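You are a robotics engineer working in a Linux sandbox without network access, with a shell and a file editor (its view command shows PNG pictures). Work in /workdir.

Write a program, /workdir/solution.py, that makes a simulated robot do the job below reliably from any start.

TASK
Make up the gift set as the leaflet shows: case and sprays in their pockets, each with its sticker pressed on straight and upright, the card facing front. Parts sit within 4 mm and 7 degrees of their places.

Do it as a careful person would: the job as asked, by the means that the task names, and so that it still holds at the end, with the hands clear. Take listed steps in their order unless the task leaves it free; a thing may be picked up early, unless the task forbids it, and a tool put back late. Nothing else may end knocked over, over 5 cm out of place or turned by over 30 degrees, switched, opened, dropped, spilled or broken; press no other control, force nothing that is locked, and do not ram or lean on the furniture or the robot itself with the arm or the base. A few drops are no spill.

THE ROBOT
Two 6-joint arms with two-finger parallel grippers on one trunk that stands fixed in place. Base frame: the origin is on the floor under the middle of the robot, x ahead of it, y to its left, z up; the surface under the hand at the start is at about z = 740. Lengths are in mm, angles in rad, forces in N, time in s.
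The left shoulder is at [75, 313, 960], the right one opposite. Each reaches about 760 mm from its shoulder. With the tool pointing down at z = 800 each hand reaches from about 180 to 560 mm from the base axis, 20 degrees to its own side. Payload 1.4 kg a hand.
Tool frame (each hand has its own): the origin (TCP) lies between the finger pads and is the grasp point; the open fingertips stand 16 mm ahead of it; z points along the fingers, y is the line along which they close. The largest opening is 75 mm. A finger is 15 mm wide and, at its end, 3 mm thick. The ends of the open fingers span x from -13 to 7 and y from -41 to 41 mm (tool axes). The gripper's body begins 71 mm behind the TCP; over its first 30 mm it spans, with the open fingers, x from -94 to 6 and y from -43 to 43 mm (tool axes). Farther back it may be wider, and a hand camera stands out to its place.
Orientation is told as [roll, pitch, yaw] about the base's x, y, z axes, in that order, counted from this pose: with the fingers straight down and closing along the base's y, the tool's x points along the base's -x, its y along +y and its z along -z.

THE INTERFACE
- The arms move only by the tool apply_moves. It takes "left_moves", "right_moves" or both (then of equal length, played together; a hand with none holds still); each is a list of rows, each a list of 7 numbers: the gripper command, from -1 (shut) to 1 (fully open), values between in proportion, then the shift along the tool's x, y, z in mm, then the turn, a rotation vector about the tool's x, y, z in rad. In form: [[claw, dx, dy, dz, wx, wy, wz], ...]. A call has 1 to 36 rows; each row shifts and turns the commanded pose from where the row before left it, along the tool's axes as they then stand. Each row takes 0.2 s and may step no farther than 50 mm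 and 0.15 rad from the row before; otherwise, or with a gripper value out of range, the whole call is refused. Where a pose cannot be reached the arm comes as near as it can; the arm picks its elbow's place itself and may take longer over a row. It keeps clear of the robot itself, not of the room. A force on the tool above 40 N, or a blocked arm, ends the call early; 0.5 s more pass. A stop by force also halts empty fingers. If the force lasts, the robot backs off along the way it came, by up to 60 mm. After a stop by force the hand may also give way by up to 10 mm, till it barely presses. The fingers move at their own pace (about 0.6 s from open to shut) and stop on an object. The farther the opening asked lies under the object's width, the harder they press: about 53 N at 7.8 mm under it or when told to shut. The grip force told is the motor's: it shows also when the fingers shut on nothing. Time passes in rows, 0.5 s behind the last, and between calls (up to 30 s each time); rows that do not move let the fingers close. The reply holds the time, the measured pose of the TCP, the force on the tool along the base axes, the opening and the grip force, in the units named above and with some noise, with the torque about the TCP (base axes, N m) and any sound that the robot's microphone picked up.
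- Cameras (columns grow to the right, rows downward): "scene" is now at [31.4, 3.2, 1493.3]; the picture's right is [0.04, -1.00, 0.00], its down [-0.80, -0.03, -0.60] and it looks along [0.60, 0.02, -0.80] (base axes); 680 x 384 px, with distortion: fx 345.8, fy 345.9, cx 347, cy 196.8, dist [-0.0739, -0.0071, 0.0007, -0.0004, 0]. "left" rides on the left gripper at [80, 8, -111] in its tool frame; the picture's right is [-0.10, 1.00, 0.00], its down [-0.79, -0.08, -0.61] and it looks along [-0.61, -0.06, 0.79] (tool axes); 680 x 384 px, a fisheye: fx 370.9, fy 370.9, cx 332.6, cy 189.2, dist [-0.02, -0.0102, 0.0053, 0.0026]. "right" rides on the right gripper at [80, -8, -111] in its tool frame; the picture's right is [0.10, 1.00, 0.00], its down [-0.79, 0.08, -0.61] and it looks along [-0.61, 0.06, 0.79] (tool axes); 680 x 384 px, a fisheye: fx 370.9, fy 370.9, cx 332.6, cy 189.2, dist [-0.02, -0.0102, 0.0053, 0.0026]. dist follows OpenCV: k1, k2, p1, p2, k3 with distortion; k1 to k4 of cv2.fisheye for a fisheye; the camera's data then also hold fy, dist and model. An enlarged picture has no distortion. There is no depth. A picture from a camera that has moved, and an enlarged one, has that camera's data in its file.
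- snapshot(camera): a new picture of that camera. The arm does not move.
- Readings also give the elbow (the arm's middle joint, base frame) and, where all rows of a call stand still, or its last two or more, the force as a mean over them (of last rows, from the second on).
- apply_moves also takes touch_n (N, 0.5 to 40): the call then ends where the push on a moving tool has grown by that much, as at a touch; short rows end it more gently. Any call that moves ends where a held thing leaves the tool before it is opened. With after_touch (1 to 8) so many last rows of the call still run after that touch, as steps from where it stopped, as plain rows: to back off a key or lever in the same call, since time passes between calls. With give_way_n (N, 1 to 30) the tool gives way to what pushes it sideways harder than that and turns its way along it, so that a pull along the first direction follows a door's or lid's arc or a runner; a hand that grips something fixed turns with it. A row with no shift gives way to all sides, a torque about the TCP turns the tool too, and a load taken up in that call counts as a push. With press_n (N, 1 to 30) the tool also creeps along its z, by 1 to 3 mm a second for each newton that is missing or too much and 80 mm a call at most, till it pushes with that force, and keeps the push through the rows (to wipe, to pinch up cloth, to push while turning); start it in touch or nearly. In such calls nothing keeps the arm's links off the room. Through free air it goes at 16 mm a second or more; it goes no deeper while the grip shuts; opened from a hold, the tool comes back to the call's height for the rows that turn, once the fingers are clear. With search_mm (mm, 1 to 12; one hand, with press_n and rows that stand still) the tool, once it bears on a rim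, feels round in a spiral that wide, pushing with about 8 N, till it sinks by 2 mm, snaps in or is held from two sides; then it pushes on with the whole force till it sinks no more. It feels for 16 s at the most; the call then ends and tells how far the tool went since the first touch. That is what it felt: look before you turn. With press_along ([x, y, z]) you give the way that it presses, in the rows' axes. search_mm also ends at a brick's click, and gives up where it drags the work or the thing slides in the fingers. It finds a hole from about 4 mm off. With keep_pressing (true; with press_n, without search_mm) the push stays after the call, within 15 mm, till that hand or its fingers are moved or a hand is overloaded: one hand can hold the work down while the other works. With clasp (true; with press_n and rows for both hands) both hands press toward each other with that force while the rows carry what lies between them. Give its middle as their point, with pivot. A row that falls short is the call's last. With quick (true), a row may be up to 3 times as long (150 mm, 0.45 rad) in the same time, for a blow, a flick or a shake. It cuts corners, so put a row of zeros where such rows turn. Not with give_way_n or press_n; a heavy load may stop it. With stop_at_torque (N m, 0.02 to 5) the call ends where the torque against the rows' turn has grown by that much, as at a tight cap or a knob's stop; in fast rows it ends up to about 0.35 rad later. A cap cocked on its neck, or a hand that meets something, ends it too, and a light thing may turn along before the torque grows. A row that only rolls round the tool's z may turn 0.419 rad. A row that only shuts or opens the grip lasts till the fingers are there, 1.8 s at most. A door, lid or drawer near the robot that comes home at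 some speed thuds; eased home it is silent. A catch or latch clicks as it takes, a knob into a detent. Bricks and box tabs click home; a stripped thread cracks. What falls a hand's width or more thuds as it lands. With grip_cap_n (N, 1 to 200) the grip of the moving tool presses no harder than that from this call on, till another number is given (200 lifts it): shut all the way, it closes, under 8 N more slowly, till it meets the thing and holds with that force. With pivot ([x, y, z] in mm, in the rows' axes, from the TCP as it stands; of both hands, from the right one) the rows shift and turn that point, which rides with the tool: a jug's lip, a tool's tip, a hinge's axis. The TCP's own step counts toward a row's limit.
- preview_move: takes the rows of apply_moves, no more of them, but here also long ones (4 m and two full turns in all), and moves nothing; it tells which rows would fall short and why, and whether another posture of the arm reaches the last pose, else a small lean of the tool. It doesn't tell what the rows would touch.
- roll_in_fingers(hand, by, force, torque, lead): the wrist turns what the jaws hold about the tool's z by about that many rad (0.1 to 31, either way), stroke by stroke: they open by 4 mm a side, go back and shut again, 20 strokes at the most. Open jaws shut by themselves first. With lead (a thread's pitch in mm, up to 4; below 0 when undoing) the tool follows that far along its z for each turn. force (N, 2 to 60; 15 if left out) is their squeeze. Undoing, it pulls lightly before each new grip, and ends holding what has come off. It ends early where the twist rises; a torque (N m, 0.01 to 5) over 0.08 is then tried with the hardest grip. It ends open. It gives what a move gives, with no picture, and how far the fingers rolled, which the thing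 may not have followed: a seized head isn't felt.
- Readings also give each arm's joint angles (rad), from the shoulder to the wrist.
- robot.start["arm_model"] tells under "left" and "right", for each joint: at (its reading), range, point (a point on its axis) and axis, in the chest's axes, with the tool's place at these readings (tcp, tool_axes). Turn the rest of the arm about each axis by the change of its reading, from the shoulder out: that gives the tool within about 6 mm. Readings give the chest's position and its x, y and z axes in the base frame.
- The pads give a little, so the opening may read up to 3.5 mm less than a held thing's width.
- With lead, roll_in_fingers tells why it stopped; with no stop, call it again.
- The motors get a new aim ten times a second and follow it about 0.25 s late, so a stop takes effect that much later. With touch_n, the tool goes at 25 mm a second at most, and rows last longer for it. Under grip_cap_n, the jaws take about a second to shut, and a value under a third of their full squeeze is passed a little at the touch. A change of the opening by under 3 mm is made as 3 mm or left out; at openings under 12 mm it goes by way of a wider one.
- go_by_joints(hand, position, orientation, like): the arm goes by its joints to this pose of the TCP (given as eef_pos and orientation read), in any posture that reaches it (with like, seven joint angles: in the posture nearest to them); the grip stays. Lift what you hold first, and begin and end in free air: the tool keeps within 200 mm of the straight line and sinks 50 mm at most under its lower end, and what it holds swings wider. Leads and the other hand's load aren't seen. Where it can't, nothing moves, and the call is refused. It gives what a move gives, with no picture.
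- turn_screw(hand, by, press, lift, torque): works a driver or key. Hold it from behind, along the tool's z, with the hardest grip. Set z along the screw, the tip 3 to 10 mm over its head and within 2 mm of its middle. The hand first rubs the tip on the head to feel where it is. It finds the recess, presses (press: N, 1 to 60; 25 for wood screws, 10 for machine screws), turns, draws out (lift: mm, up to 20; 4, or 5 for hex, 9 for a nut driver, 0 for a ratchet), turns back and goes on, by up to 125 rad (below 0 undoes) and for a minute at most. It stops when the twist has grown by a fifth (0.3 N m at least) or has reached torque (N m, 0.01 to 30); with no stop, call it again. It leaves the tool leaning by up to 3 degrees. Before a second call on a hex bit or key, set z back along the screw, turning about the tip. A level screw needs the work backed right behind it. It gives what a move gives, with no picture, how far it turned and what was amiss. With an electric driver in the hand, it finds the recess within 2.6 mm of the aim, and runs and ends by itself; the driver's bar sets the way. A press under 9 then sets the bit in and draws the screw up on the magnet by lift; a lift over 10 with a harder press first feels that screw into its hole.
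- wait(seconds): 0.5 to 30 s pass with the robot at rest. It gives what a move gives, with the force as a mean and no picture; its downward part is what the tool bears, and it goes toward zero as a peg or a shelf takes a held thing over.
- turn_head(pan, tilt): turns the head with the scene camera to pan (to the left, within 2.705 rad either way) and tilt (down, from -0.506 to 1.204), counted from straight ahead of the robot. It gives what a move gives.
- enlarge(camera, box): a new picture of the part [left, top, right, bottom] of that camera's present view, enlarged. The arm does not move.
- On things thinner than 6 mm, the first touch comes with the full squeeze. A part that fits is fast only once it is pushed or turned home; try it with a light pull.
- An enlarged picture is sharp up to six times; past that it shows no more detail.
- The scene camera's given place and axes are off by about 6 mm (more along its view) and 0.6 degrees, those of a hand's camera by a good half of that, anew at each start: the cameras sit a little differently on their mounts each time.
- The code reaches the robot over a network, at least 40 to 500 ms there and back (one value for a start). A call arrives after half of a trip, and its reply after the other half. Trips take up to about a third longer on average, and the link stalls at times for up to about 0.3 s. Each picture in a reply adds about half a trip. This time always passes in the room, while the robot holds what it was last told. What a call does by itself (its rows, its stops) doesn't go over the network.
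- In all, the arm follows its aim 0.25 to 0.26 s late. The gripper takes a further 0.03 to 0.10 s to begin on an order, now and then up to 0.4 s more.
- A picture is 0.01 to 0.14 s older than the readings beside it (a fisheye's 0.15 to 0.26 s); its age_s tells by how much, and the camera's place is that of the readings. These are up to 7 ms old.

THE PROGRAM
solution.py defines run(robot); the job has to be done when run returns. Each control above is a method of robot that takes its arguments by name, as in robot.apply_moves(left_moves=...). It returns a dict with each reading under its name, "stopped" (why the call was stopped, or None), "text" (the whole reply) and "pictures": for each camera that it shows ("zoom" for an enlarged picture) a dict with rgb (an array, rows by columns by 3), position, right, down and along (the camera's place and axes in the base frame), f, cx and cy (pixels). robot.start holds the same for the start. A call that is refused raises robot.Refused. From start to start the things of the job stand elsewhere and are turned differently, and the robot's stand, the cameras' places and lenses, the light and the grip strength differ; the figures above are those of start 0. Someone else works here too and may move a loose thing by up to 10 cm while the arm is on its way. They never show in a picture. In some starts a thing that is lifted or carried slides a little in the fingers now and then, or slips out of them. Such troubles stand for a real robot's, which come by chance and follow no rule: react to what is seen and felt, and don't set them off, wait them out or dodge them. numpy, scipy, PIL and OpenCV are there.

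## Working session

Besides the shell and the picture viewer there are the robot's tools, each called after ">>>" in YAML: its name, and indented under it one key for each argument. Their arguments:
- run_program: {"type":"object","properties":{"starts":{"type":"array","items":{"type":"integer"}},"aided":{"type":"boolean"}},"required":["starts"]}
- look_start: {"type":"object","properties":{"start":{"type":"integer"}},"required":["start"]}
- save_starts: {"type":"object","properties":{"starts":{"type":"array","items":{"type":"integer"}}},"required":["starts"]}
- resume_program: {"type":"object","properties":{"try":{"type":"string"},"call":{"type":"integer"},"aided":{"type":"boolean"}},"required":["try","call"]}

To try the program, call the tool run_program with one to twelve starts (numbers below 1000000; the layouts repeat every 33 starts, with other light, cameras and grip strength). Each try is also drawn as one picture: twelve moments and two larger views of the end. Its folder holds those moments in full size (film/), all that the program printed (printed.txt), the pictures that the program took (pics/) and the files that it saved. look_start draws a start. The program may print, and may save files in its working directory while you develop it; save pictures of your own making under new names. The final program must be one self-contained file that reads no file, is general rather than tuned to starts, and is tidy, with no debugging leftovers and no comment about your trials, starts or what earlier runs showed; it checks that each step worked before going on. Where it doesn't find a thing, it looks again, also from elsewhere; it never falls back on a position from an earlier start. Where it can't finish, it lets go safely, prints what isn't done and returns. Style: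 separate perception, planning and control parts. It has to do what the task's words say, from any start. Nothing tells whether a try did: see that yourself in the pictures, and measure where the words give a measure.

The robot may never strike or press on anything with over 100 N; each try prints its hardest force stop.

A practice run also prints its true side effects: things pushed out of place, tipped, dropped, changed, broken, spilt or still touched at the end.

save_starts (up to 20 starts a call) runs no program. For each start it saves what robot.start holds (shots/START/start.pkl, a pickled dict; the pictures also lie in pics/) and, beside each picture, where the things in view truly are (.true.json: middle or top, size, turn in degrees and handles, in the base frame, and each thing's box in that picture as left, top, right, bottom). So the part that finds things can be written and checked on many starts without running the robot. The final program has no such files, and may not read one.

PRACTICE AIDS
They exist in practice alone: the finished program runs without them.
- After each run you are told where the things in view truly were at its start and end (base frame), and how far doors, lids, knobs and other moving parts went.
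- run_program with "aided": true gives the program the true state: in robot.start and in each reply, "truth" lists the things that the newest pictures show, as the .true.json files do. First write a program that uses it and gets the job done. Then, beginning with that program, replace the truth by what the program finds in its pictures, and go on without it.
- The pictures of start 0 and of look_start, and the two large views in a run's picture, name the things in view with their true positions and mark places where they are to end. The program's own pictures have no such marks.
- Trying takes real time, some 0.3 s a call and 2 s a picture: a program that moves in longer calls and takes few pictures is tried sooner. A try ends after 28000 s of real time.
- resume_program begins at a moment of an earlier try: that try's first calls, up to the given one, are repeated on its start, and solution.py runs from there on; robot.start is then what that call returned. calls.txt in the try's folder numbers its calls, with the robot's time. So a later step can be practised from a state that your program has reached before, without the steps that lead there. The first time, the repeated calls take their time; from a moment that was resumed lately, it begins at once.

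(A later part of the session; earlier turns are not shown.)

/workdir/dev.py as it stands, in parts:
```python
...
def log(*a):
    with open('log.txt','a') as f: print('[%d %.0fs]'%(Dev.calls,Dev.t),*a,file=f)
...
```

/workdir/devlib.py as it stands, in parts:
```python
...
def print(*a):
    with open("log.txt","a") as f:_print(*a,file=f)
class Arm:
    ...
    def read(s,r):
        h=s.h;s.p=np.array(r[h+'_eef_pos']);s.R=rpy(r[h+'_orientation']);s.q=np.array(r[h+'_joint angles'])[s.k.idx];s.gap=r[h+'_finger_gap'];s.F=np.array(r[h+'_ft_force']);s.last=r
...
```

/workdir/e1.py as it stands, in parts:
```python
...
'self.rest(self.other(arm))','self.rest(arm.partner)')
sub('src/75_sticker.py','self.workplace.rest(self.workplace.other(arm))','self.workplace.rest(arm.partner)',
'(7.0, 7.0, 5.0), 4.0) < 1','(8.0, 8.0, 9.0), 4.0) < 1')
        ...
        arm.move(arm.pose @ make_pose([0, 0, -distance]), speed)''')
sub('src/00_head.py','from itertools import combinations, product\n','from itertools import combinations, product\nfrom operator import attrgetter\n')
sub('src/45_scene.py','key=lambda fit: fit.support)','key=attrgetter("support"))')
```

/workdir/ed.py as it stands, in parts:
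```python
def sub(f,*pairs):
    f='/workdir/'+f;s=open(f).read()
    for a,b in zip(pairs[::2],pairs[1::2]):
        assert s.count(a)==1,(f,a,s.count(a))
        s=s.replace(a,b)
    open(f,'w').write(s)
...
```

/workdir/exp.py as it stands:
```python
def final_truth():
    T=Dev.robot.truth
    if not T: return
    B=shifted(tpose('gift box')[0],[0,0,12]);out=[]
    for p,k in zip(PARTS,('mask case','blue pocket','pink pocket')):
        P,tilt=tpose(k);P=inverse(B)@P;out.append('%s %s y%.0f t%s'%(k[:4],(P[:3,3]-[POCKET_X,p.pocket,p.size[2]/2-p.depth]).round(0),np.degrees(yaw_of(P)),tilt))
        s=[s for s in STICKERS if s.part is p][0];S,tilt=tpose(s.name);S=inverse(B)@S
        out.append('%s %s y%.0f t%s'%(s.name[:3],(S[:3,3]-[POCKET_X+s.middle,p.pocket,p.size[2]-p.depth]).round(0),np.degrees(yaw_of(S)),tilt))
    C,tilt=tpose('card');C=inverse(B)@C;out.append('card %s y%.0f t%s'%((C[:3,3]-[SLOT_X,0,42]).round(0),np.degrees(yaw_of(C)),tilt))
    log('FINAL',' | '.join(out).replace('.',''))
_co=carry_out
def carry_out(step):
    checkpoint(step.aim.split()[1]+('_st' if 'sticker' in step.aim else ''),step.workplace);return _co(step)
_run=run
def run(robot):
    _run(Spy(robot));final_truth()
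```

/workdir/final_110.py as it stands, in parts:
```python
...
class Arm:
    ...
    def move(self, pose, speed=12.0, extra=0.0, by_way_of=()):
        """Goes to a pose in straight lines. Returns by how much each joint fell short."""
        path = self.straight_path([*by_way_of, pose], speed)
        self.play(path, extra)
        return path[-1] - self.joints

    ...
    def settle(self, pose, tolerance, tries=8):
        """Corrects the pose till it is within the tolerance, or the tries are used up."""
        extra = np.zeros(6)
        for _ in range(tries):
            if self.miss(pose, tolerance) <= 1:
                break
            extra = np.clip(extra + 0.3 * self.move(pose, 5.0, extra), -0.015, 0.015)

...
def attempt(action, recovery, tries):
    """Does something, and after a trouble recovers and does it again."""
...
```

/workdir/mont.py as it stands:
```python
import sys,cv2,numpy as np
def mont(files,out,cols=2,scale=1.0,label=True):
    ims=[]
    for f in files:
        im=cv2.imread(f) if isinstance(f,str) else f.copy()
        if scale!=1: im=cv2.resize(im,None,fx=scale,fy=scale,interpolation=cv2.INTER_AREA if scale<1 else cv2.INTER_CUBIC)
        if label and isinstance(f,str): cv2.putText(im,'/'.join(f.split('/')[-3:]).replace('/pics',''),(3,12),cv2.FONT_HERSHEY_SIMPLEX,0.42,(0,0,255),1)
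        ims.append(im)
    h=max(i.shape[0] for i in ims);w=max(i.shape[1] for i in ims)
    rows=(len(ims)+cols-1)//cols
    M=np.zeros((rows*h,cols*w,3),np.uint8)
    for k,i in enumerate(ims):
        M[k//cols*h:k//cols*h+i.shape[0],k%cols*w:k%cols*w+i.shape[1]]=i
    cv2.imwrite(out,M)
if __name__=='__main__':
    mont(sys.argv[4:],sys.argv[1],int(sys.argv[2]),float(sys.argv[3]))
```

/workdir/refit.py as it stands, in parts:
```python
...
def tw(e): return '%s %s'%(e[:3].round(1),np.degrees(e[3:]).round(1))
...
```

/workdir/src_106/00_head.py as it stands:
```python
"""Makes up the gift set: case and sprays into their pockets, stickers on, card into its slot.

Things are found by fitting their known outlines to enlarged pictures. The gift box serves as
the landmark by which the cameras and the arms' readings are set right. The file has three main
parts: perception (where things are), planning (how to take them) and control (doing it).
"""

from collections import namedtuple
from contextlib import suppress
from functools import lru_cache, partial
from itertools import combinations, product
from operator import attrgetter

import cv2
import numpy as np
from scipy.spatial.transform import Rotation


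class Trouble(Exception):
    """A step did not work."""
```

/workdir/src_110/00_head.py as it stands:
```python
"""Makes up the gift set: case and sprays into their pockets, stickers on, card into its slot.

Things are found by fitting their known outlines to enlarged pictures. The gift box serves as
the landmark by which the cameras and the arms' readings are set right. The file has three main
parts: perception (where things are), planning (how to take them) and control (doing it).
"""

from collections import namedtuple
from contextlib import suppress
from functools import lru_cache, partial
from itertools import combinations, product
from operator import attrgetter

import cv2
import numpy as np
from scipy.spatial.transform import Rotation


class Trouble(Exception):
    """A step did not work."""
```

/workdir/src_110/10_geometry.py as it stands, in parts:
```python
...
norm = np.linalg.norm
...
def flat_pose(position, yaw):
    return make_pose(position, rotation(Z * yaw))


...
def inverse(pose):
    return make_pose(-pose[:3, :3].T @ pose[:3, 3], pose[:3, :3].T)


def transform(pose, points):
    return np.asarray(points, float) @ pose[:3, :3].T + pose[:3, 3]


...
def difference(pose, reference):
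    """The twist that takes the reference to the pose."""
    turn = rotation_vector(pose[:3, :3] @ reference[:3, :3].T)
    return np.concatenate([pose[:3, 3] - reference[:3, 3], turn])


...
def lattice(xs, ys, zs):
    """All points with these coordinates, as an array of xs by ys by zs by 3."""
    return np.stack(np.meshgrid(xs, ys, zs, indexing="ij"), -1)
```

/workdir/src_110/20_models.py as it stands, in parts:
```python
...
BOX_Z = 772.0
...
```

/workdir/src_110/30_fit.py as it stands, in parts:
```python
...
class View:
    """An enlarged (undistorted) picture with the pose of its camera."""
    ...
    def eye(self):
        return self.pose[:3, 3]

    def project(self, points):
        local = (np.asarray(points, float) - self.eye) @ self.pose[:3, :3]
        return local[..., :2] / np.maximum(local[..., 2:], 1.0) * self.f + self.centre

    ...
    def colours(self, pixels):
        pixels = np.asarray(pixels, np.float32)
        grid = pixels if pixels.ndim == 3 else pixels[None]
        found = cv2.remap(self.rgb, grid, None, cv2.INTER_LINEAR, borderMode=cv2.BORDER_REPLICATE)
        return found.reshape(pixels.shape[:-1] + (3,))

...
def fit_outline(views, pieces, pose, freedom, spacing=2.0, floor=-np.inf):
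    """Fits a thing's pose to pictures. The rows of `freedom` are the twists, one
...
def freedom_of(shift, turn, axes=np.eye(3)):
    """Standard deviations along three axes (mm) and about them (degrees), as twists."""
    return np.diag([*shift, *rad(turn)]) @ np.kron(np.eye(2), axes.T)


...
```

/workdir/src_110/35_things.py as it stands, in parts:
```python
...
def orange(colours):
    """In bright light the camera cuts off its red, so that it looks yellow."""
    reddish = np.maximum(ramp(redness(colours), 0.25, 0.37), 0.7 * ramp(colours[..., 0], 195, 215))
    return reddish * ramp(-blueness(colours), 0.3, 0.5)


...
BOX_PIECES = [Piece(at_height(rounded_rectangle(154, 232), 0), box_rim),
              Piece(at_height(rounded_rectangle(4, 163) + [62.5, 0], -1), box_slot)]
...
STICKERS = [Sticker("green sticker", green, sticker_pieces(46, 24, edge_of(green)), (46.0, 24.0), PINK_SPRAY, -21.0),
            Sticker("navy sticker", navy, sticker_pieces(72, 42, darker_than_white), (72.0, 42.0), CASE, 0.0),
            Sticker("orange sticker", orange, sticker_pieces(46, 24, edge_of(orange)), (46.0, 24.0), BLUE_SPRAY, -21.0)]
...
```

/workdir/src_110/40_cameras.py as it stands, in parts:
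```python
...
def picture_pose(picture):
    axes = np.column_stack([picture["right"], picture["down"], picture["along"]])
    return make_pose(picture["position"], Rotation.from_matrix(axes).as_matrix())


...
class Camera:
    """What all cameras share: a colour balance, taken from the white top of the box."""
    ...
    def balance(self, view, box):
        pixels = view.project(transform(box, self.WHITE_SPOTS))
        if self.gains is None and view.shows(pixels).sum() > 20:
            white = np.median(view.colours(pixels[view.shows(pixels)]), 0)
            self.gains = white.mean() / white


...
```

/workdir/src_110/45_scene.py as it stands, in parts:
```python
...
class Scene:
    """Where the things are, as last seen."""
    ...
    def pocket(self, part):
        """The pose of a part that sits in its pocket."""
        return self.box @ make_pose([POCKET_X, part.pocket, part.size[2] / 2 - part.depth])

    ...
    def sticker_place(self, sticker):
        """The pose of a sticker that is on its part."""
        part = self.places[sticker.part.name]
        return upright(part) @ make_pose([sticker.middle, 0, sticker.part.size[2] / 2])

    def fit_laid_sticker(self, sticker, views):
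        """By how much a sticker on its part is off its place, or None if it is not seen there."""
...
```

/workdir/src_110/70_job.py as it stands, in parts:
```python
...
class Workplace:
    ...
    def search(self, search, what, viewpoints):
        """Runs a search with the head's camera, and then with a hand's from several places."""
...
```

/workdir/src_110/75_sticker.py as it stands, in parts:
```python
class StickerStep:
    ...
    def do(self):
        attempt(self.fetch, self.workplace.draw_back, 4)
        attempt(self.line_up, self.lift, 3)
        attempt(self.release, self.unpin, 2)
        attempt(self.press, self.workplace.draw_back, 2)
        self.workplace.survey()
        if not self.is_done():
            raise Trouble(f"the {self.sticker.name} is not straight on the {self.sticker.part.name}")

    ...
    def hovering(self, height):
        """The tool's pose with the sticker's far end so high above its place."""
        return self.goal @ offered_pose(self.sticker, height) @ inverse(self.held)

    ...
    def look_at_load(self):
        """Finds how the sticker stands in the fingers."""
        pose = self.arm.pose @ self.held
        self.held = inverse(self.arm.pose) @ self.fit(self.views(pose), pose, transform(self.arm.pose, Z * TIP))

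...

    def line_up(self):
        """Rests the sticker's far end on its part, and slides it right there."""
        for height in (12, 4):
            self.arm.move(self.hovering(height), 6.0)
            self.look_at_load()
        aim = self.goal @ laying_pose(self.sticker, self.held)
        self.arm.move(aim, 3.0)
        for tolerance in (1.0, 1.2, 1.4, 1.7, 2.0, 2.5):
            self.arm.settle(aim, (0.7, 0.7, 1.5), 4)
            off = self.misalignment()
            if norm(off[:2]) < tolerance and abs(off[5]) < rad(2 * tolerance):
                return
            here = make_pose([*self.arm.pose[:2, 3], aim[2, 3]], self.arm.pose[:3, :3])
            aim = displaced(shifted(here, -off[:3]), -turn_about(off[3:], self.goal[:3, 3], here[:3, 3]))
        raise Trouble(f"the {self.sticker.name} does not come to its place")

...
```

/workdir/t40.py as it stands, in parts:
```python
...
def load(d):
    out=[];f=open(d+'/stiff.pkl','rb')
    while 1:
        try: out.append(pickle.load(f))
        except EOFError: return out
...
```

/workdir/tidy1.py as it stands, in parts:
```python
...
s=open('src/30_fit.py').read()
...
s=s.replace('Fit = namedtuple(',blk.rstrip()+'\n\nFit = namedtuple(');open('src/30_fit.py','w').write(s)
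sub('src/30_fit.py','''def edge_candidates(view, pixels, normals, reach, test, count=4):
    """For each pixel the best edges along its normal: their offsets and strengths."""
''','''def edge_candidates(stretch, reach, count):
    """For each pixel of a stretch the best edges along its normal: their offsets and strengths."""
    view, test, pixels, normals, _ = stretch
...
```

```bash
cd /workdir && cat > t50.py <<'E'
from refit import *
import json
P='runs/110_start21144/pics/'
def view(n,corr=np.eye(4),gains=None):
    d=json.load(open(P+'%d_zoom.json'%n));d['rgb']=cv2.imread(P+'%d_zoom.png'%n)[...,::-1];return View(d,corr@picture_pose(d),gains)
v=view(472);box=flat_pose([500,5,772],0)
f=fit_outline([v],BOX_PIECES,box,freedom_of((8,8,8),(.7,.7,3)));print('box',f.support,tw(difference(f.pose,box)))
corr=box@inverse(f.pose);v=view(472,corr);c=Camera();c.balance(v,box)
sc=Scene(None);sc.box=box;st=STICKERS[2];part=st.part
for n in (473,565,639):
    f=fit_outline([view(n,corr,c.gains)],part.pieces,sc.pocket(part),freedom_of((2,1.5,.3),(.5,.3,1.5)),floor=BOX_Z+1);print('spray',n,round(f.support,2),tw(difference(f.pose,sc.pocket(part))))
    sc.places[part.name]=f.pose
for n in (566,640): print('sticker',n,tw(sc.fit_laid_sticker(st,[view(n,corr,c.gains)])))
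goal=sc.sticker_place(st)
for n in (512,518,524,528,532,566):
    v=view(n,corr,c.gains);xs=np.arange(10,32,.05);g=lattice(xs,[-4,-2,0,2,4],[0])[:,:,0]
    o=orange(v.colours(v.project(transform(goal,g)))).mean(1);far=xs[np.where(o>.5)[0].max()]
    ys=np.arange(-18,18,.05);g=lattice([14,15,16],ys,[0])[:,:,0];o=orange(v.colours(v.project(transform(goal,g)))).mean(0);k=np.where(o>.5)[0]
    f=fit_outline([v],part.pieces,sc.pocket(part),freedom_of((2,1.5,.3),(.5,.3,1.5)),floor=BOX_Z+1)
    print(n,'far end off %.1f'%(far-21.8),'side %.1f'%((ys[k[0]]+ys[k[-1]])/2),'spray',round(f.support,2),tw(difference(f.pose,sc.pocket(part))))
E
python3 t50.py; grep -E 'StickerStep (line_up|release)|misal|fit_part|refit_seated' runs/111_start21144/log.txt | grep -E 'line_up|release|refit_seated' | cut -c1-120
```

```text
box 0.9891500904159132 [ 1.7 -5.2  0.2] [-0.3 -0.1 -0.1]
spray 473 0.94 [0.1 0.6 0. ] [-0.1  0.2 -0. ]
spray 565 0.94 [-1.6 -1.  -0. ] [-0.3  0.2  0.1]
spray 639 0.93 [-1.7 -1.  -0. ] [-0.3  0.3  0.1]
sticker 566 [ 2.9 -0.8  0. ] [-0.  -0.   0.2]
sticker 640 [ 2.9 -0.8  0. ] [-0.  -0.   0.2]
512 far end off 1.8 side 1.5 spray 0.95 [ 0.6 -1.1 -0.1] [-0.2  0.1  0.1]
518 far end off 3.2 side 1.0 spray 0.94 [ 1.9 -1.4 -0. ] [0.3 0.1 0.2]
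524 far end off 4.0 side 1.1 spray 0.92 [ 2.3 -1.2 -0.1] [0.4 0.6 0.4]
528 far end off 6.2 side -0.7 spray 0.9 [ 1. -1. -0.] [-0.1  0.2  0. ]
532 far end off 5.0 side -0.7 spray 0.92 [ 0.2 -1.2  0. ] [-0.4 -0.1 -0.7]
566 far end off 2.9 side -0.8 spray 0.96 [-1.5 -1.1 -0.1] [-0.3  0.2  0.1]
[230 295s] > StickerStep line_up
[240 301s]  fit 80 refit_seated v [102] sup 0.90 seen 0.31 d [0.1 0.3 0. ] [ 0.  -0.  -0.7]deg -> [488.3  82.4 776.9] rp
[245 304s]  fit 82 refit_seated v [104] sup 0.56 seen 0.31 d [0.5 0.4 0. ] [ 0.  -0.   0.7]deg -> [488.9  82.8 776.9] rp
[245 304s] > StickerStep release
[301 418s] > StickerStep line_up
[312 426s]  fit 99 refit_seated v [125] sup 0.92 seen 0.56 d [0.5 0.3 0. ] [-0.  -0.  -0.2]deg -> [489.9   0.9 774.1] rp
[318 430s]  fit 101 refit_seated v [127] sup 0.95 seen 0.56 d [-1.1  0.7  0. ] [0.  0.  0.1]deg -> [488.7   1.6 774.1] r
[318 430s] > StickerStep release
[390 608s] > StickerStep line_up
[402 615s]  fit 118 refit_seated v [148] sup 0.89 seen 0.39 d [ 1.  -0.9  0. ] [0.  0.  0.1]deg -> [490.6 -81.9 777. ] r
[402 615s] > StickerStep release
```

```bash
cd /workdir && cat > t51.py <<'E'
import glob,re,numpy as np,sys
from collections import defaultdict
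D=defaultdict(list);multi=[]
pats=sys.argv[1:] or ['07[6-9]','08[0-9]','09[0-9]','10[0-9]']
for f in sorted(sum((glob.glob('runs/%s_*/log.txt'%p) for p in pats),[])):
    n=0;lu=0;seq=[]
    for l in open(f):
        if '> StickerStep line_up' in l: lu+=1
        elif ' refit_seated ' in l: n+=1
        elif 'LAID' in l and lu:
            m=re.search(r'LAID (\w+).*off \[([^\]]*)\].*TRUE off \[([^\]]*)\]',l)
            if m:
                e=np.array(m[2].split(),float)[:2];D[n].append(e)
                if lu>1 or np.linalg.norm(e)>2.2: multi.append((f[5:-8],m[1],lu,n,e.tolist()))
            n=lu=0
for n in sorted(D):
    a=np.array(D[n]);r=np.linalg.norm(a,axis=1);print(n,len(a),'mean',a.mean(0).round(2),'rms %.2f max %.1f'%(np.sqrt((r**2).mean()),r.max()))
for m in multi: print(m)
E
python3 t51.py
```

```text
0 36 mean [-0.79 -0.27] rms 1.59 max 3.0
1 108 mean [-0.66 -0.09] rms 1.05 max 2.5
2 41 mean [-0.83  0.03] rms 1.36 max 2.9
3 30 mean [-0.68 -0.  ] rms 1.27 max 2.1
4 10 mean [-0.34  0.1 ] rms 1.40 max 1.8
5 5 mean [-0.64 -0.4 ] rms 1.33 max 1.7
6 6 mean [-0.4 -0.3] rms 1.64 max 2.9
7 1 mean [-2.2 -2.9] rms 3.64 max 3.6
8 2 mean [-0.7   1.05] rms 1.43 max 1.9
10 1 mean [-0.1  0.9] rms 0.91 max 0.9
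12 1 mean [-0.7 -2.2] rms 2.31 max 2.3
('076_start3368', 'orange', 1, 0, [-2.2, 0.8])
('076_start3402', 'navy', 1, 0, [-1.1, -2.8])
('076_start3470', 'orange', 1, 0, [-1.4, -2.1])
('076_start3540', 'green', 1, 0, [-1.1, -2.1])
('076_start3574', 'navy', 1, 0, [-1.2, -2.5])
('079_start6634', 'navy', 1, 2, [-2.9, 0.1])
('079_start6880', 'green', 1, 6, [-1.1, -2.7])
('079_start6880', 'orange', 2, 2, [-0.8, -0.9])
('079_start6930', 'navy', 2, 12, [-0.7, -2.2])
('079_start6968', 'orange', 2, 7, [-2.2, -2.9])
('085_start7342', 'green', 1, 2, [-1.9, 1.2])
('091_start10050', 'orange', 2, 8, [-0.2, 0.6])
('091_start9914', 'green', 1, 1, [-1.7, -1.8])
('105_start20461', 'orange', 2, 10, [-0.1, 0.9])
('105_start20491', 'navy', 2, 8, [-1.2, 1.5])
('106_start20797', 'green', 1, 1, [-2.1, -0.8])
```

```bash
cd /workdir && cat > t52.py <<'E'
import re,sys
for run,name in [('091_start10050','orange'),('105_start20461','orange'),('105_start20491','navy'),('079_start6968','orange'),('079_start6930','navy')]:
    L=open('runs/%s/log.txt'%run).read().split('\n')
    i=[k for k,l in enumerate(L) if 'CHECKPOINT %s_st'%name in l][0];on=False;print(run,name)
    for k in range(i,len(L)):
        l=L[k]
        if 'StickerStep line_up' in l: on=True;print('  --')
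        if 'LAID' in l: print('  ',l.split('LAID')[1][:110]);break
        if on and ' refit_seated ' in l:
            f=[x for x in L[k-4:k] if re.search(r' fit \d+ fit v',x)][-1];t=[x for x in L[k-3:k] if 'TRUE' in x][-1]
            print('  ',re.search(r'sup [\d.]+',f)[0],re.search(r' d (.*?)deg',f)[1],'| part d',re.search(r' d (\[.*?\])',l)[1],'|',re.sub(r' +',' ',re.search(r'TRUE (.*?) \|',t)[1]),'| part',re.search(r'part TRUE (\[.*?\])',t)[1])
E
python3 t52.py
```

```text
091_start10050 orange
  --
   sup 0.91 [1.  2.3 0.4] [0.4 2.  0.3] | part d [ 0.1 -0.7  0. ] | [-32. -80. 28.] yaw -1 tilt 15 | part [-12.  -82.5   5. ]
   sup 0.88 [0.8 2.7 0.7] [0.9 2.5 0.4] | part d [-0.  -0.2  0. ] | [-32. -80. 28.] yaw 0 tilt 15 | part [-12.  -82.5   5. ]
   sup 0.94 [0.2 2.8 0.4] [ 1.6 -1.  -0. ] | part d [0.1 0.1 0. ] | [-33. -81. 28.] yaw 1 tilt 9 | part [-12.1 -82.5   5. ]
   sup 0.90 [0.2 2.9 0.8] [2.  0.9 0.8] | part d [-0.2  0.5  0. ] | [-33. -81. 28.] yaw 2 tilt 13 | part [-13.1 -82.5   5. ]
   sup 0.94 [-0.2  2.5  1. ] [ 2.3 -1.   0.2] | part d [ 0.4 -0.1  0. ] | [-33. -81. 29.] yaw 2 tilt 10 | part [-13.3 -82.5   6. ]
   sup 0.94 [0.2 2.6 0.3] [ 2.6 -0.6  0.3] | part d [-0.1  0.1  0. ] | [-32. -81. 28.] yaw 2 tilt 10 | part [-12.1 -82.5   5. ]
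  --
   sup 0.90 [ 1.4  1.4 -0.2] [ 0.2  0.7 -0.2] | part d [-0.4  0.   0. ] | [-32. -82. 27.] yaw 2 tilt 12 | part [-12.1 -82.5   5. ]
   sup 0.88 [0.  0.5 0.3] [ 0.2 -3.3 -0.1] | part d [ 0.1 -0.9  0. ] | [-33. -82. 28.] yaw 1 tilt 6 | part [-13.  -83.5   7. ]
    orange sticker off [-0.2  0.6  0. ] [-0.  -0.   1.4]deg TRUE off [0.  0.5 0. ] yaw 1 tilt 0
105_start20461 orange
  --
   sup 0.87 [ 1.5  1.9 -0.4] [ 0.2 -0.6  0.6] | part d [-0.1 -0.9  0. ] | [-31. -80. 27.] yaw 0 tilt 12 | part [-12.  -83.5   5. ]
   sup 0.86 [ 1.   2.3 -0.3] [ 0.9 -1.1  0. ] | part d [-0.6 -0.3  0. ] | [-31. -81. 28.] yaw 0 tilt 11 | part [-12.  -83.5   5. ]
   sup 0.74 [1.3 2.5 0.9] [1.2 2.6 0.9] | part d [-0.3 -0.2  0. ] | [-32. -81. 29.] yaw 1 tilt 17 | part [-13.  -83.5   6. ]
   sup 0.86 [-0.2  2.6 -0.3] [ 1.7 -7.  -0.2] | part d [ 0.4 -0.3  0. ] | [-33. -81. 28.] yaw 1 tilt 3 | part [-13.  -83.5   7. ]
   sup 0.83 [0.7 2.1 0.5] [ 2.5 -2.1  1.7] | part d [ 0.5 -0.   0. ] | [-32. -82. 29.] yaw 2 tilt 13 | part [-13.  -83.5   6. ]
   sup 0.86 [ 0.1  2.6 -0.4] [ 2.7 -1.5  0.3] | part d [-1.2  0.3  0. ] | [-32. -82. 28.] yaw 1 tilt 13 | part [-13.  -83.5   5. ]
  --
   sup 0.85 [ 0.4  2.9 -1.2] [ 0.1 -1.1  1.2] | part d [-0.3  0.6  0. ] | [-33. -81. 28.] yaw 1 tilt 14 | part [-13.  -83.5   5. ]
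   sup 0.86 [ 0.1  2.3 -0.6] [ 0.4 -3.1  0.3] | part d [ 0.6 -0.3  0. ] | [-34. -81. 28.] yaw 0 tilt 10 | part [-12.9 -83.5   6. ]
   sup 0.75 [ 0.6  1.5 -0.6] [ 0.9 -0.2  0.4] | part d [-0.4  0.2  0. ] | [-32. -82. 28.] yaw -1 tilt 16 | part [-12.9 -83.5   5. ]
   sup 0.82 [ 0.8  1.4 -0.6] [ 0.9 -1.2  0.1] | part d [ 0.1 -0.   0. ] | [-33. -81. 28.] yaw -1 tilt 13 | part [-12.9 -83.5   5. ]
    orange sticker off [-0.1  0.9  0. ] [-0.  -0.   0.5]deg TRUE off [0.  0.5 0. ] yaw 0 tilt 0
105_start20491 navy
  --
   sup 0.84 [ 2.1 -2.2 -3.2] [-0.7 -3.  -0.3] | part d [0.  0.8 0. ] | [-10. -2. 20.] yaw -1 tilt 10 | part [-12.   1.   2.]
   sup 0.80 [ 1.4 -2.4 -2.5] [-1.3 -0.  -0.3] | part d [-1.5  0.5  0. ] | [-11. -1. 21.] yaw -1 tilt 12 | part [-13.   1.   2.]
   sup 0.66 [ 0.9 -2.2  1.4] [-1.3 -6.9 -0.6] | part d [ 2. -0.  0.] | [-13. -1. 24.] yaw -1 tilt 5 | part [-13.   2.   8.]
   sup 0.83 [-1.5 -2.3 -1.6] [-2. -7. -0.] | part d [0.5 0.3 0. ] | [-12. -2. 22.] yaw -1 tilt 5 | part [-13.   1.   5.]
   sup 0.81 [ 1.  -2.2 -2.3] [-2.5 -1.5 -0.6] | part d [-0.9  0.3  0. ] | [-10. -1. 21.] yaw -1 tilt 9 | part [-12.   1.   3.]
   sup 0.83 [-1.3 -2.5 -0.9] [-2.9 -8.6 -0.4] | part d [ 1.9 -0.2  0. ] | [-12. -1. 23.] yaw -1 tilt 3 | part [-13.   1.   6.]
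  --
   sup 0.99 [ 0.2  0.5 -0. ] [-0.2  0.7 -0.3] | part d [-3.9 -0.2  0. ] | [-8. 1. 21.] yaw -1 tilt 13 | part [-12.   0.   2.]
   sup 0.97 [0.4 1.  1.2] [0.3 1.6 0.1] | part d [0.1 0.  0. ] | [-12. 2. 22.] yaw 0 tilt 14 | part [-12.   0.   2.]
    navy sticker off [-1.2  1.5  0. ] [-0.  -0.  -0.1]deg TRUE off [-1.  1.  0.] yaw 0 tilt 0
079_start6968 orange
  --
   sup 0.80 [-2.  -3.6 -2.6] [-1.1 -8.3 -1.2] | part d [0.3 0.5 0. ] | [-34. -85. 26.] yaw 0 tilt 2 | part [-12.1 -81.5   5. ]
   sup 0.86 [-1.3 -3.5 -1.8] [-1.9 -5.6 -0.6] | part d [0.6 0.6 0. ] | [-34. -85. 26.] yaw 0 tilt 3 | part [-12.1 -81.5   5. ]
   sup 0.86 [ 0.6 -2.8 -0.8] [-2.3 -1.1 -0.5] | part d [2. 1. 0.] | [-34. -86. 28.] yaw 0 tilt 11 | part [-11.1 -81.5   5. ]
   sup 0.85 [-0.3 -2.4 -1.2] [-2.7 -2.5 -0.8] | part d [1.2 1.5 0. ] | [-34. -85. 27.] yaw 0 tilt 8 | part [-12.1 -81.5   5. ]
   sup 0.85 [-0.9 -2.3 -1.4] [-2.7 -2.9 -0.7] | part d [0.5 1.5 0. ] | [-35. -85. 27.] yaw 0 tilt 8 | part [-13.1 -81.5   5. ]
   sup 0.85 [-0.3 -1.8 -0.9] [-3.3 -1.7 -0.4] | part d [1.  1.8 0. ] | [-35. -85. 28.] yaw 0 tilt 10 | part [-13.1 -80.5   6. ]
    orange sticker off [-2.2 -2.9  0. ] [-0.  -0.  -0.9]deg TRUE off [-1.9 -3.1  0. ] yaw -1 tilt 0
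079_start6930 navy
  --
   sup 0.77 [-0.9 -2.5 -1.4] [-0.5 -2.4 -0.2] | part d [0.1 0.3 0. ] | [-12. -2. 19.] yaw 0 tilt 3 | part [-12.   0.   2.]
   sup 0.78 [-0.6 -2.1 -0.8] [-1.2 -2.3 -0. ] | part d [0.6 0.5 0. ] | [-12. -2. 19.] yaw -1 tilt 3 | part [-11.   1.   3.]
   sup 0.78 [-1.1 -1.9 -1.1] [-1.8 -2.8  0.1] | part d [0.2 0.6 0. ] | [-12. -1. 19.] yaw -1 tilt 2 | part [-11.   1.   3.]
   sup 0.79 [-1.1 -2.4 -1. ] [-2.1 -3.2 -0.2] | part d [0.3 0.1 0. ] | [-12. -1. 19.] yaw 0 tilt 2 | part [-11.   1.   3.]
   sup 0.81 [-2.  -2.1 -4.6] [-2.5 -9.8  0. ] | part d [0.  0.3 0. ] | [-11. -1. 19.] yaw 0 tilt 3 | part [-11.   1.   3.]
   sup 0.81 [-1.7 -2.2 -4.2] [-3.2 -9.6  0. ] | part d [0.2 0.1 0. ] | [-11. 0. 20.] yaw 0 tilt 3 | part [-11.   1.   4.]
  --
   sup 0.81 [-1.7 -2.6 -5.2] [-1.  -9.3  0.2] | part d [-0.4 -0.4  0. ] | [-11. -2. 18.] yaw 0 tilt 3 | part [-11.   1.   3.]
   sup 0.74 [-1.4 -2.2 -4.7] [-1.5 -8.   0.1] | part d [-0.1  0.1  0. ] | [-11. -2. 19.] yaw 0 tilt 8 | part [-11.   1.   2.]
   sup 0.72 [-1.  -2.  -4.2] [-1.6 -7.1 -0.3] | part d [0.3 0.1 0. ] | [-11. -1. 20.] yaw 0 tilt 9 | part [-11.   1.   3.]
   sup 0.78 [-1.  -1.6 -4.3] [-2.4 -7.8  0.1] | part d [0.4 0.4 0. ] | [-11. -1. 20.] yaw 0 tilt 7 | part [-11.   1.   3.]
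   sup 0.81 [-1.3 -1.9 -4.6] [-2.9 -9.4 -0.1] | part d [0.2 0.1 0. ] | [-11. -1. 19.] yaw -1 tilt 3 | part [-11.   1.   4.]
   sup 0.81 [-1.2 -1.8 -4.3] [-3.3 -9.2 -0.2] | part d [-0.2  0.2  0. ] | [-11. 0. 20.] yaw -1 tilt 3 | part [-11.   1.   4.]
    navy sticker off [-0.7 -2.2  0. ] [ 0.  -0.  -0.8]deg TRUE off [ 0. -3.  0.] yaw -1 tilt 0
```

```bash
cd /workdir && cat > t53.py <<'E'
import glob,re,numpy as np,sys
rows=[]
pats=sys.argv[1:] or ['08[0-9]','09[0-9]','10[0-9]']
def vec(s): return np.array(s.split(),float)
for f in sorted(sum((glob.glob('runs/%s_*/log.txt'%p) for p in pats),[])):
    L=open(f).read().split('\n')
    try: M=[l for l in open(f.replace('log.txt','moves.txt'))]
    except: continue
    for i,l in enumerate(L):
        if '> StickerStep line_up' in l:
            c0=int(l[1:].split()[0]);k=next((k for k in range(i,len(L)) if ' refit_seated ' in L[k]),None)
            if k is None: continue
            c1=int(L[k][1:].split()[0]);ft=[x for x in L[k-4:k] if re.search(r' fit \d+ fit v',x)][-1]
            off=vec(re.search(r' d \[(.*?)\]',ft)[1])-vec(re.search(r' d \[(.*?)\]',L[k])[1])
            ms=[m for m in M if c0<int(m.split()[0])<=c1 and m.split()[1]=='r']
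            es=[np.r_[vec(re.search(r'err \[(.*?)\]',m)[1]),vec(re.search(r'err \[.*?\] \[(.*?)\]',m)[1])] for m in ms]
            if len(es)<3: continue
            e=next(j for j in range(k,len(L)) if 'StickerStep release' in L[j] or 'TROUBLE' in L[j] or j==len(L)-1)
            n=sum(' refit_seated ' in x for x in L[i:e])
            name=[re.search(r'CHECKPOINT (\w+)',x)[1] for x in L[:i] if 'CHECKPOINT' in x][-1]
            rows.append((f[5:-8],name,n,off,es[1],es[2],es[-1],len(es)-3))
np.set_printoptions(precision=2,suppress=True,linewidth=200)
print(len(rows))
for nm in('green_st','navy_st','orange_st'):
    R=[r for r in rows if r[1]==nm];A=lambda i:np.array([r[i] for r in R])
    print(nm,len(R),'rounds',np.bincount(A(2)),'settles',A(7).mean())
    for i,t in((3,'first off'),(4,'err hover4'),(5,'err down'),(6,'err settled')): print('  ',t,'mean',A(i).mean(0),'sd',A(i).std(0))
    y=A(3)[:,1];print('   corr y with hover/down/settled y',[round(np.corrcoef(y,A(i)[:,1])[0,1],2) for i in(4,5,6)],'yaw',[round(np.corrcoef(y,A(i)[:,5])[0,1],2) for i in(4,5,6)])
for r in rows:
    if r[2]>=5: print(r[0],r[1],r[2],'off',r[3][:2],'hover',r[4][[0,1,2,5]],'down',r[5][[0,1,2,5]],'settled',r[6][[0,1,2,5]])
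E
python3 t53.py
```

```text
175
green_st 57 rounds [ 0 26 14 14  3] settles 2.1403508771929824
   first off mean [-0.34 -0.28 -0.79] sd [0.75 0.88 0.67]
   err hover4 mean [-0.07  0.24 -0.09  0.05 -0.    0.03] sd [0.62 0.88 1.08 0.27 0.14 0.12]
   err down mean [-0.28  0.56  0.33  0.08 -0.01  0.04] sd [0.68 1.   1.2  0.37 0.2  0.13]
   err settled mean [-0.11  0.19 -0.03  0.    0.02  0.03] sd [0.37 0.48 0.62 0.18 0.13 0.11]
   corr y with hover/down/settled y [np.float64(-0.17), np.float64(0.39), np.float64(0.55)] yaw [np.float64(0.18), np.float64(-0.11), np.float64(0.3)]
navy_st 58 rounds [ 0 34  8  8  2  1  5] settles 2.1551724137931036
   first off mean [ 0.35 -0.11 -1.63] sd [0.88 1.01 0.93]
   err hover4 mean [ 0.08  0.36 -0.14  0.06 -0.02  0.02] sd [0.5  0.87 1.   0.27 0.16 0.15]
   err down mean [-0.08  0.89  0.09  0.12 -0.03  0.07] sd [0.56 0.78 0.83 0.33 0.18 0.15]
   err settled mean [-0.15  0.19 -0.11 -0.    0.02  0.01] sd [0.38 0.51 0.64 0.26 0.15 0.14]
   corr y with hover/down/settled y [np.float64(-0.21), np.float64(0.19), np.float64(0.74)] yaw [np.float64(0.0), np.float64(-0.14), np.float64(0.43)]
orange_st 60 rounds [ 0 35 12  4  4  3  2] settles 1.7333333333333334
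   first off mean [ 0.25  0.2  -0.72] sd [0.7  0.99 0.62]
   err hover4 mean [ 0.14  0.33 -0.61 -0.01  0.01  0.  ] sd [0.63 0.83 0.83 0.26 0.16 0.14]
   err down mean [ 0.03  0.52 -0.5   0.02  0.04  0.02] sd [0.64 0.91 0.84 0.24 0.21 0.15]
   err settled mean [ 0.02  0.23 -0.03  0.04 -0.    0.05] sd [0.38 0.54 0.69 0.24 0.15 0.15]
   corr y with hover/down/settled y [np.float64(-0.38), np.float64(0.73), np.float64(0.77)] yaw [np.float64(-0.19), np.float64(0.21), np.float64(0.44)]
085_start7341 navy_st 6 off [0.9 1.1] hover [ 0.4  0.1 -0.3 -0.1] down [ 0.1  1.4 -0.1  0.2] settled [0.4 1.5 1.  0.1]
085_start7344 navy_st 6 off [ 0.5 -2.1] hover [ 0.2  0.1 -0.5 -0.1] down [-0.8  1.1  0.3  0.2] settled [-0.1 -0.7 -0.   0. ]
085_start7361 orange_st 5 off [-0.3 -1.1] hover [0.3 1.  0.2 0. ] down [-0.5 -0.1  0.   0.1] settled [-0.5 -0.1  0.   0.1]
091_start10012 orange_st 5 off [-1.7 -0.7] hover [ 0.9 -2.3 -0.  -0.2] down [-0.1  1.6 -0.5 -0.1] settled [-1.1 -0.8 -1.   0.4]
091_start10050 orange_st 6 off [0.9 3. ] hover [-0.2  0.6 -0.6 -0.2] down [ 0.8  2.6 -0.5  0.1] settled [0.5 1.9 1.1 0.3]
100_start20169 navy_st 5 off [2.1 0.7] hover [ 0.4  0.2 -1.7 -0.1] down [ 0.   1.1 -0.  -0.1] settled [-0.6  0.5 -0.8  0.1]
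105_start20461 orange_st 6 off [1.6 2.8] hover [-0.7 -2.1 -1.9 -0.3] down [ 0.8  2.  -0.8  0.2] settled [0.8 1.8 0.  0.4]
105_start20491 navy_st 6 off [ 2.1 -3. ] hover [ 0.7  1.7  2.2 -0.1] down [-1.1  0.7 -0.5  0.2] settled [ 0.1 -1.6 -1.1 -0.2]
106_start20797 navy_st 6 off [-0.5  2.5] hover [-0.6  0.1 -0.1  0. ] down [-0.7  2.2 -0.   0.1] settled [-0.8  1.2 -0.9  0.4]
106_start20798 navy_st 6 off [ 1.4 -1.3] hover [ 0.  -0.2 -1.4 -0.1] down [-0.4  1.   0.7  0.1] settled [-0.   0.3  0.5  0. ]
106_start20801 orange_st 5 off [ 1.3 -2.4] hover [0.3 1.3 0.6 0. ] down [ 0.2 -0.7 -0.  -0.1] settled [ 0.6 -0.3  0.1 -0.1]
```

```bash
cd /workdir && python3 - <<'E'
from ed import sub
sub('src/75_sticker.py',
'''        attempt(self.line_up, self.lift, 3)
''','''        tolerances = iter(np.linspace(1.0, 3.4, 12))
        attempt(lambda: self.line_up(islice(tolerances, 4)), self.lift, 3)
''',
'''    def line_up(self):
        """Rests the sticker's far end on its part, and slides it right there."""
        for height in (12, 4):
            self.arm.move(self.hovering(height), 6.0)
            self.look_at_load()
''','''    def line_up(self, tolerances):
        """Rests the sticker's far end on its part, and slides it right there, with one slide for each of some
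        tolerances (mm). Its glue may cling, so it is aimed with care before it touches."""
        self.arm.move(self.hovering(12), 6.0)
        self.look_at_load()
        self.arm.move(self.hovering(4), 6.0)
        self.arm.settle(self.hovering(4), (1.0, 0.6, 1.5), 4)
        self.look_at_load()
''',
'''        for tolerance in (1.0, 1.2, 1.4, 1.7, 2.0, 2.5):
''','''        for tolerance in tolerances:
''')
sub('src/00_head.py','from itertools import combinations, product','from itertools import combinations, islice, product')
E
cp exp_full.py exp.py; sh build.sh
```

```text
(no output)
```

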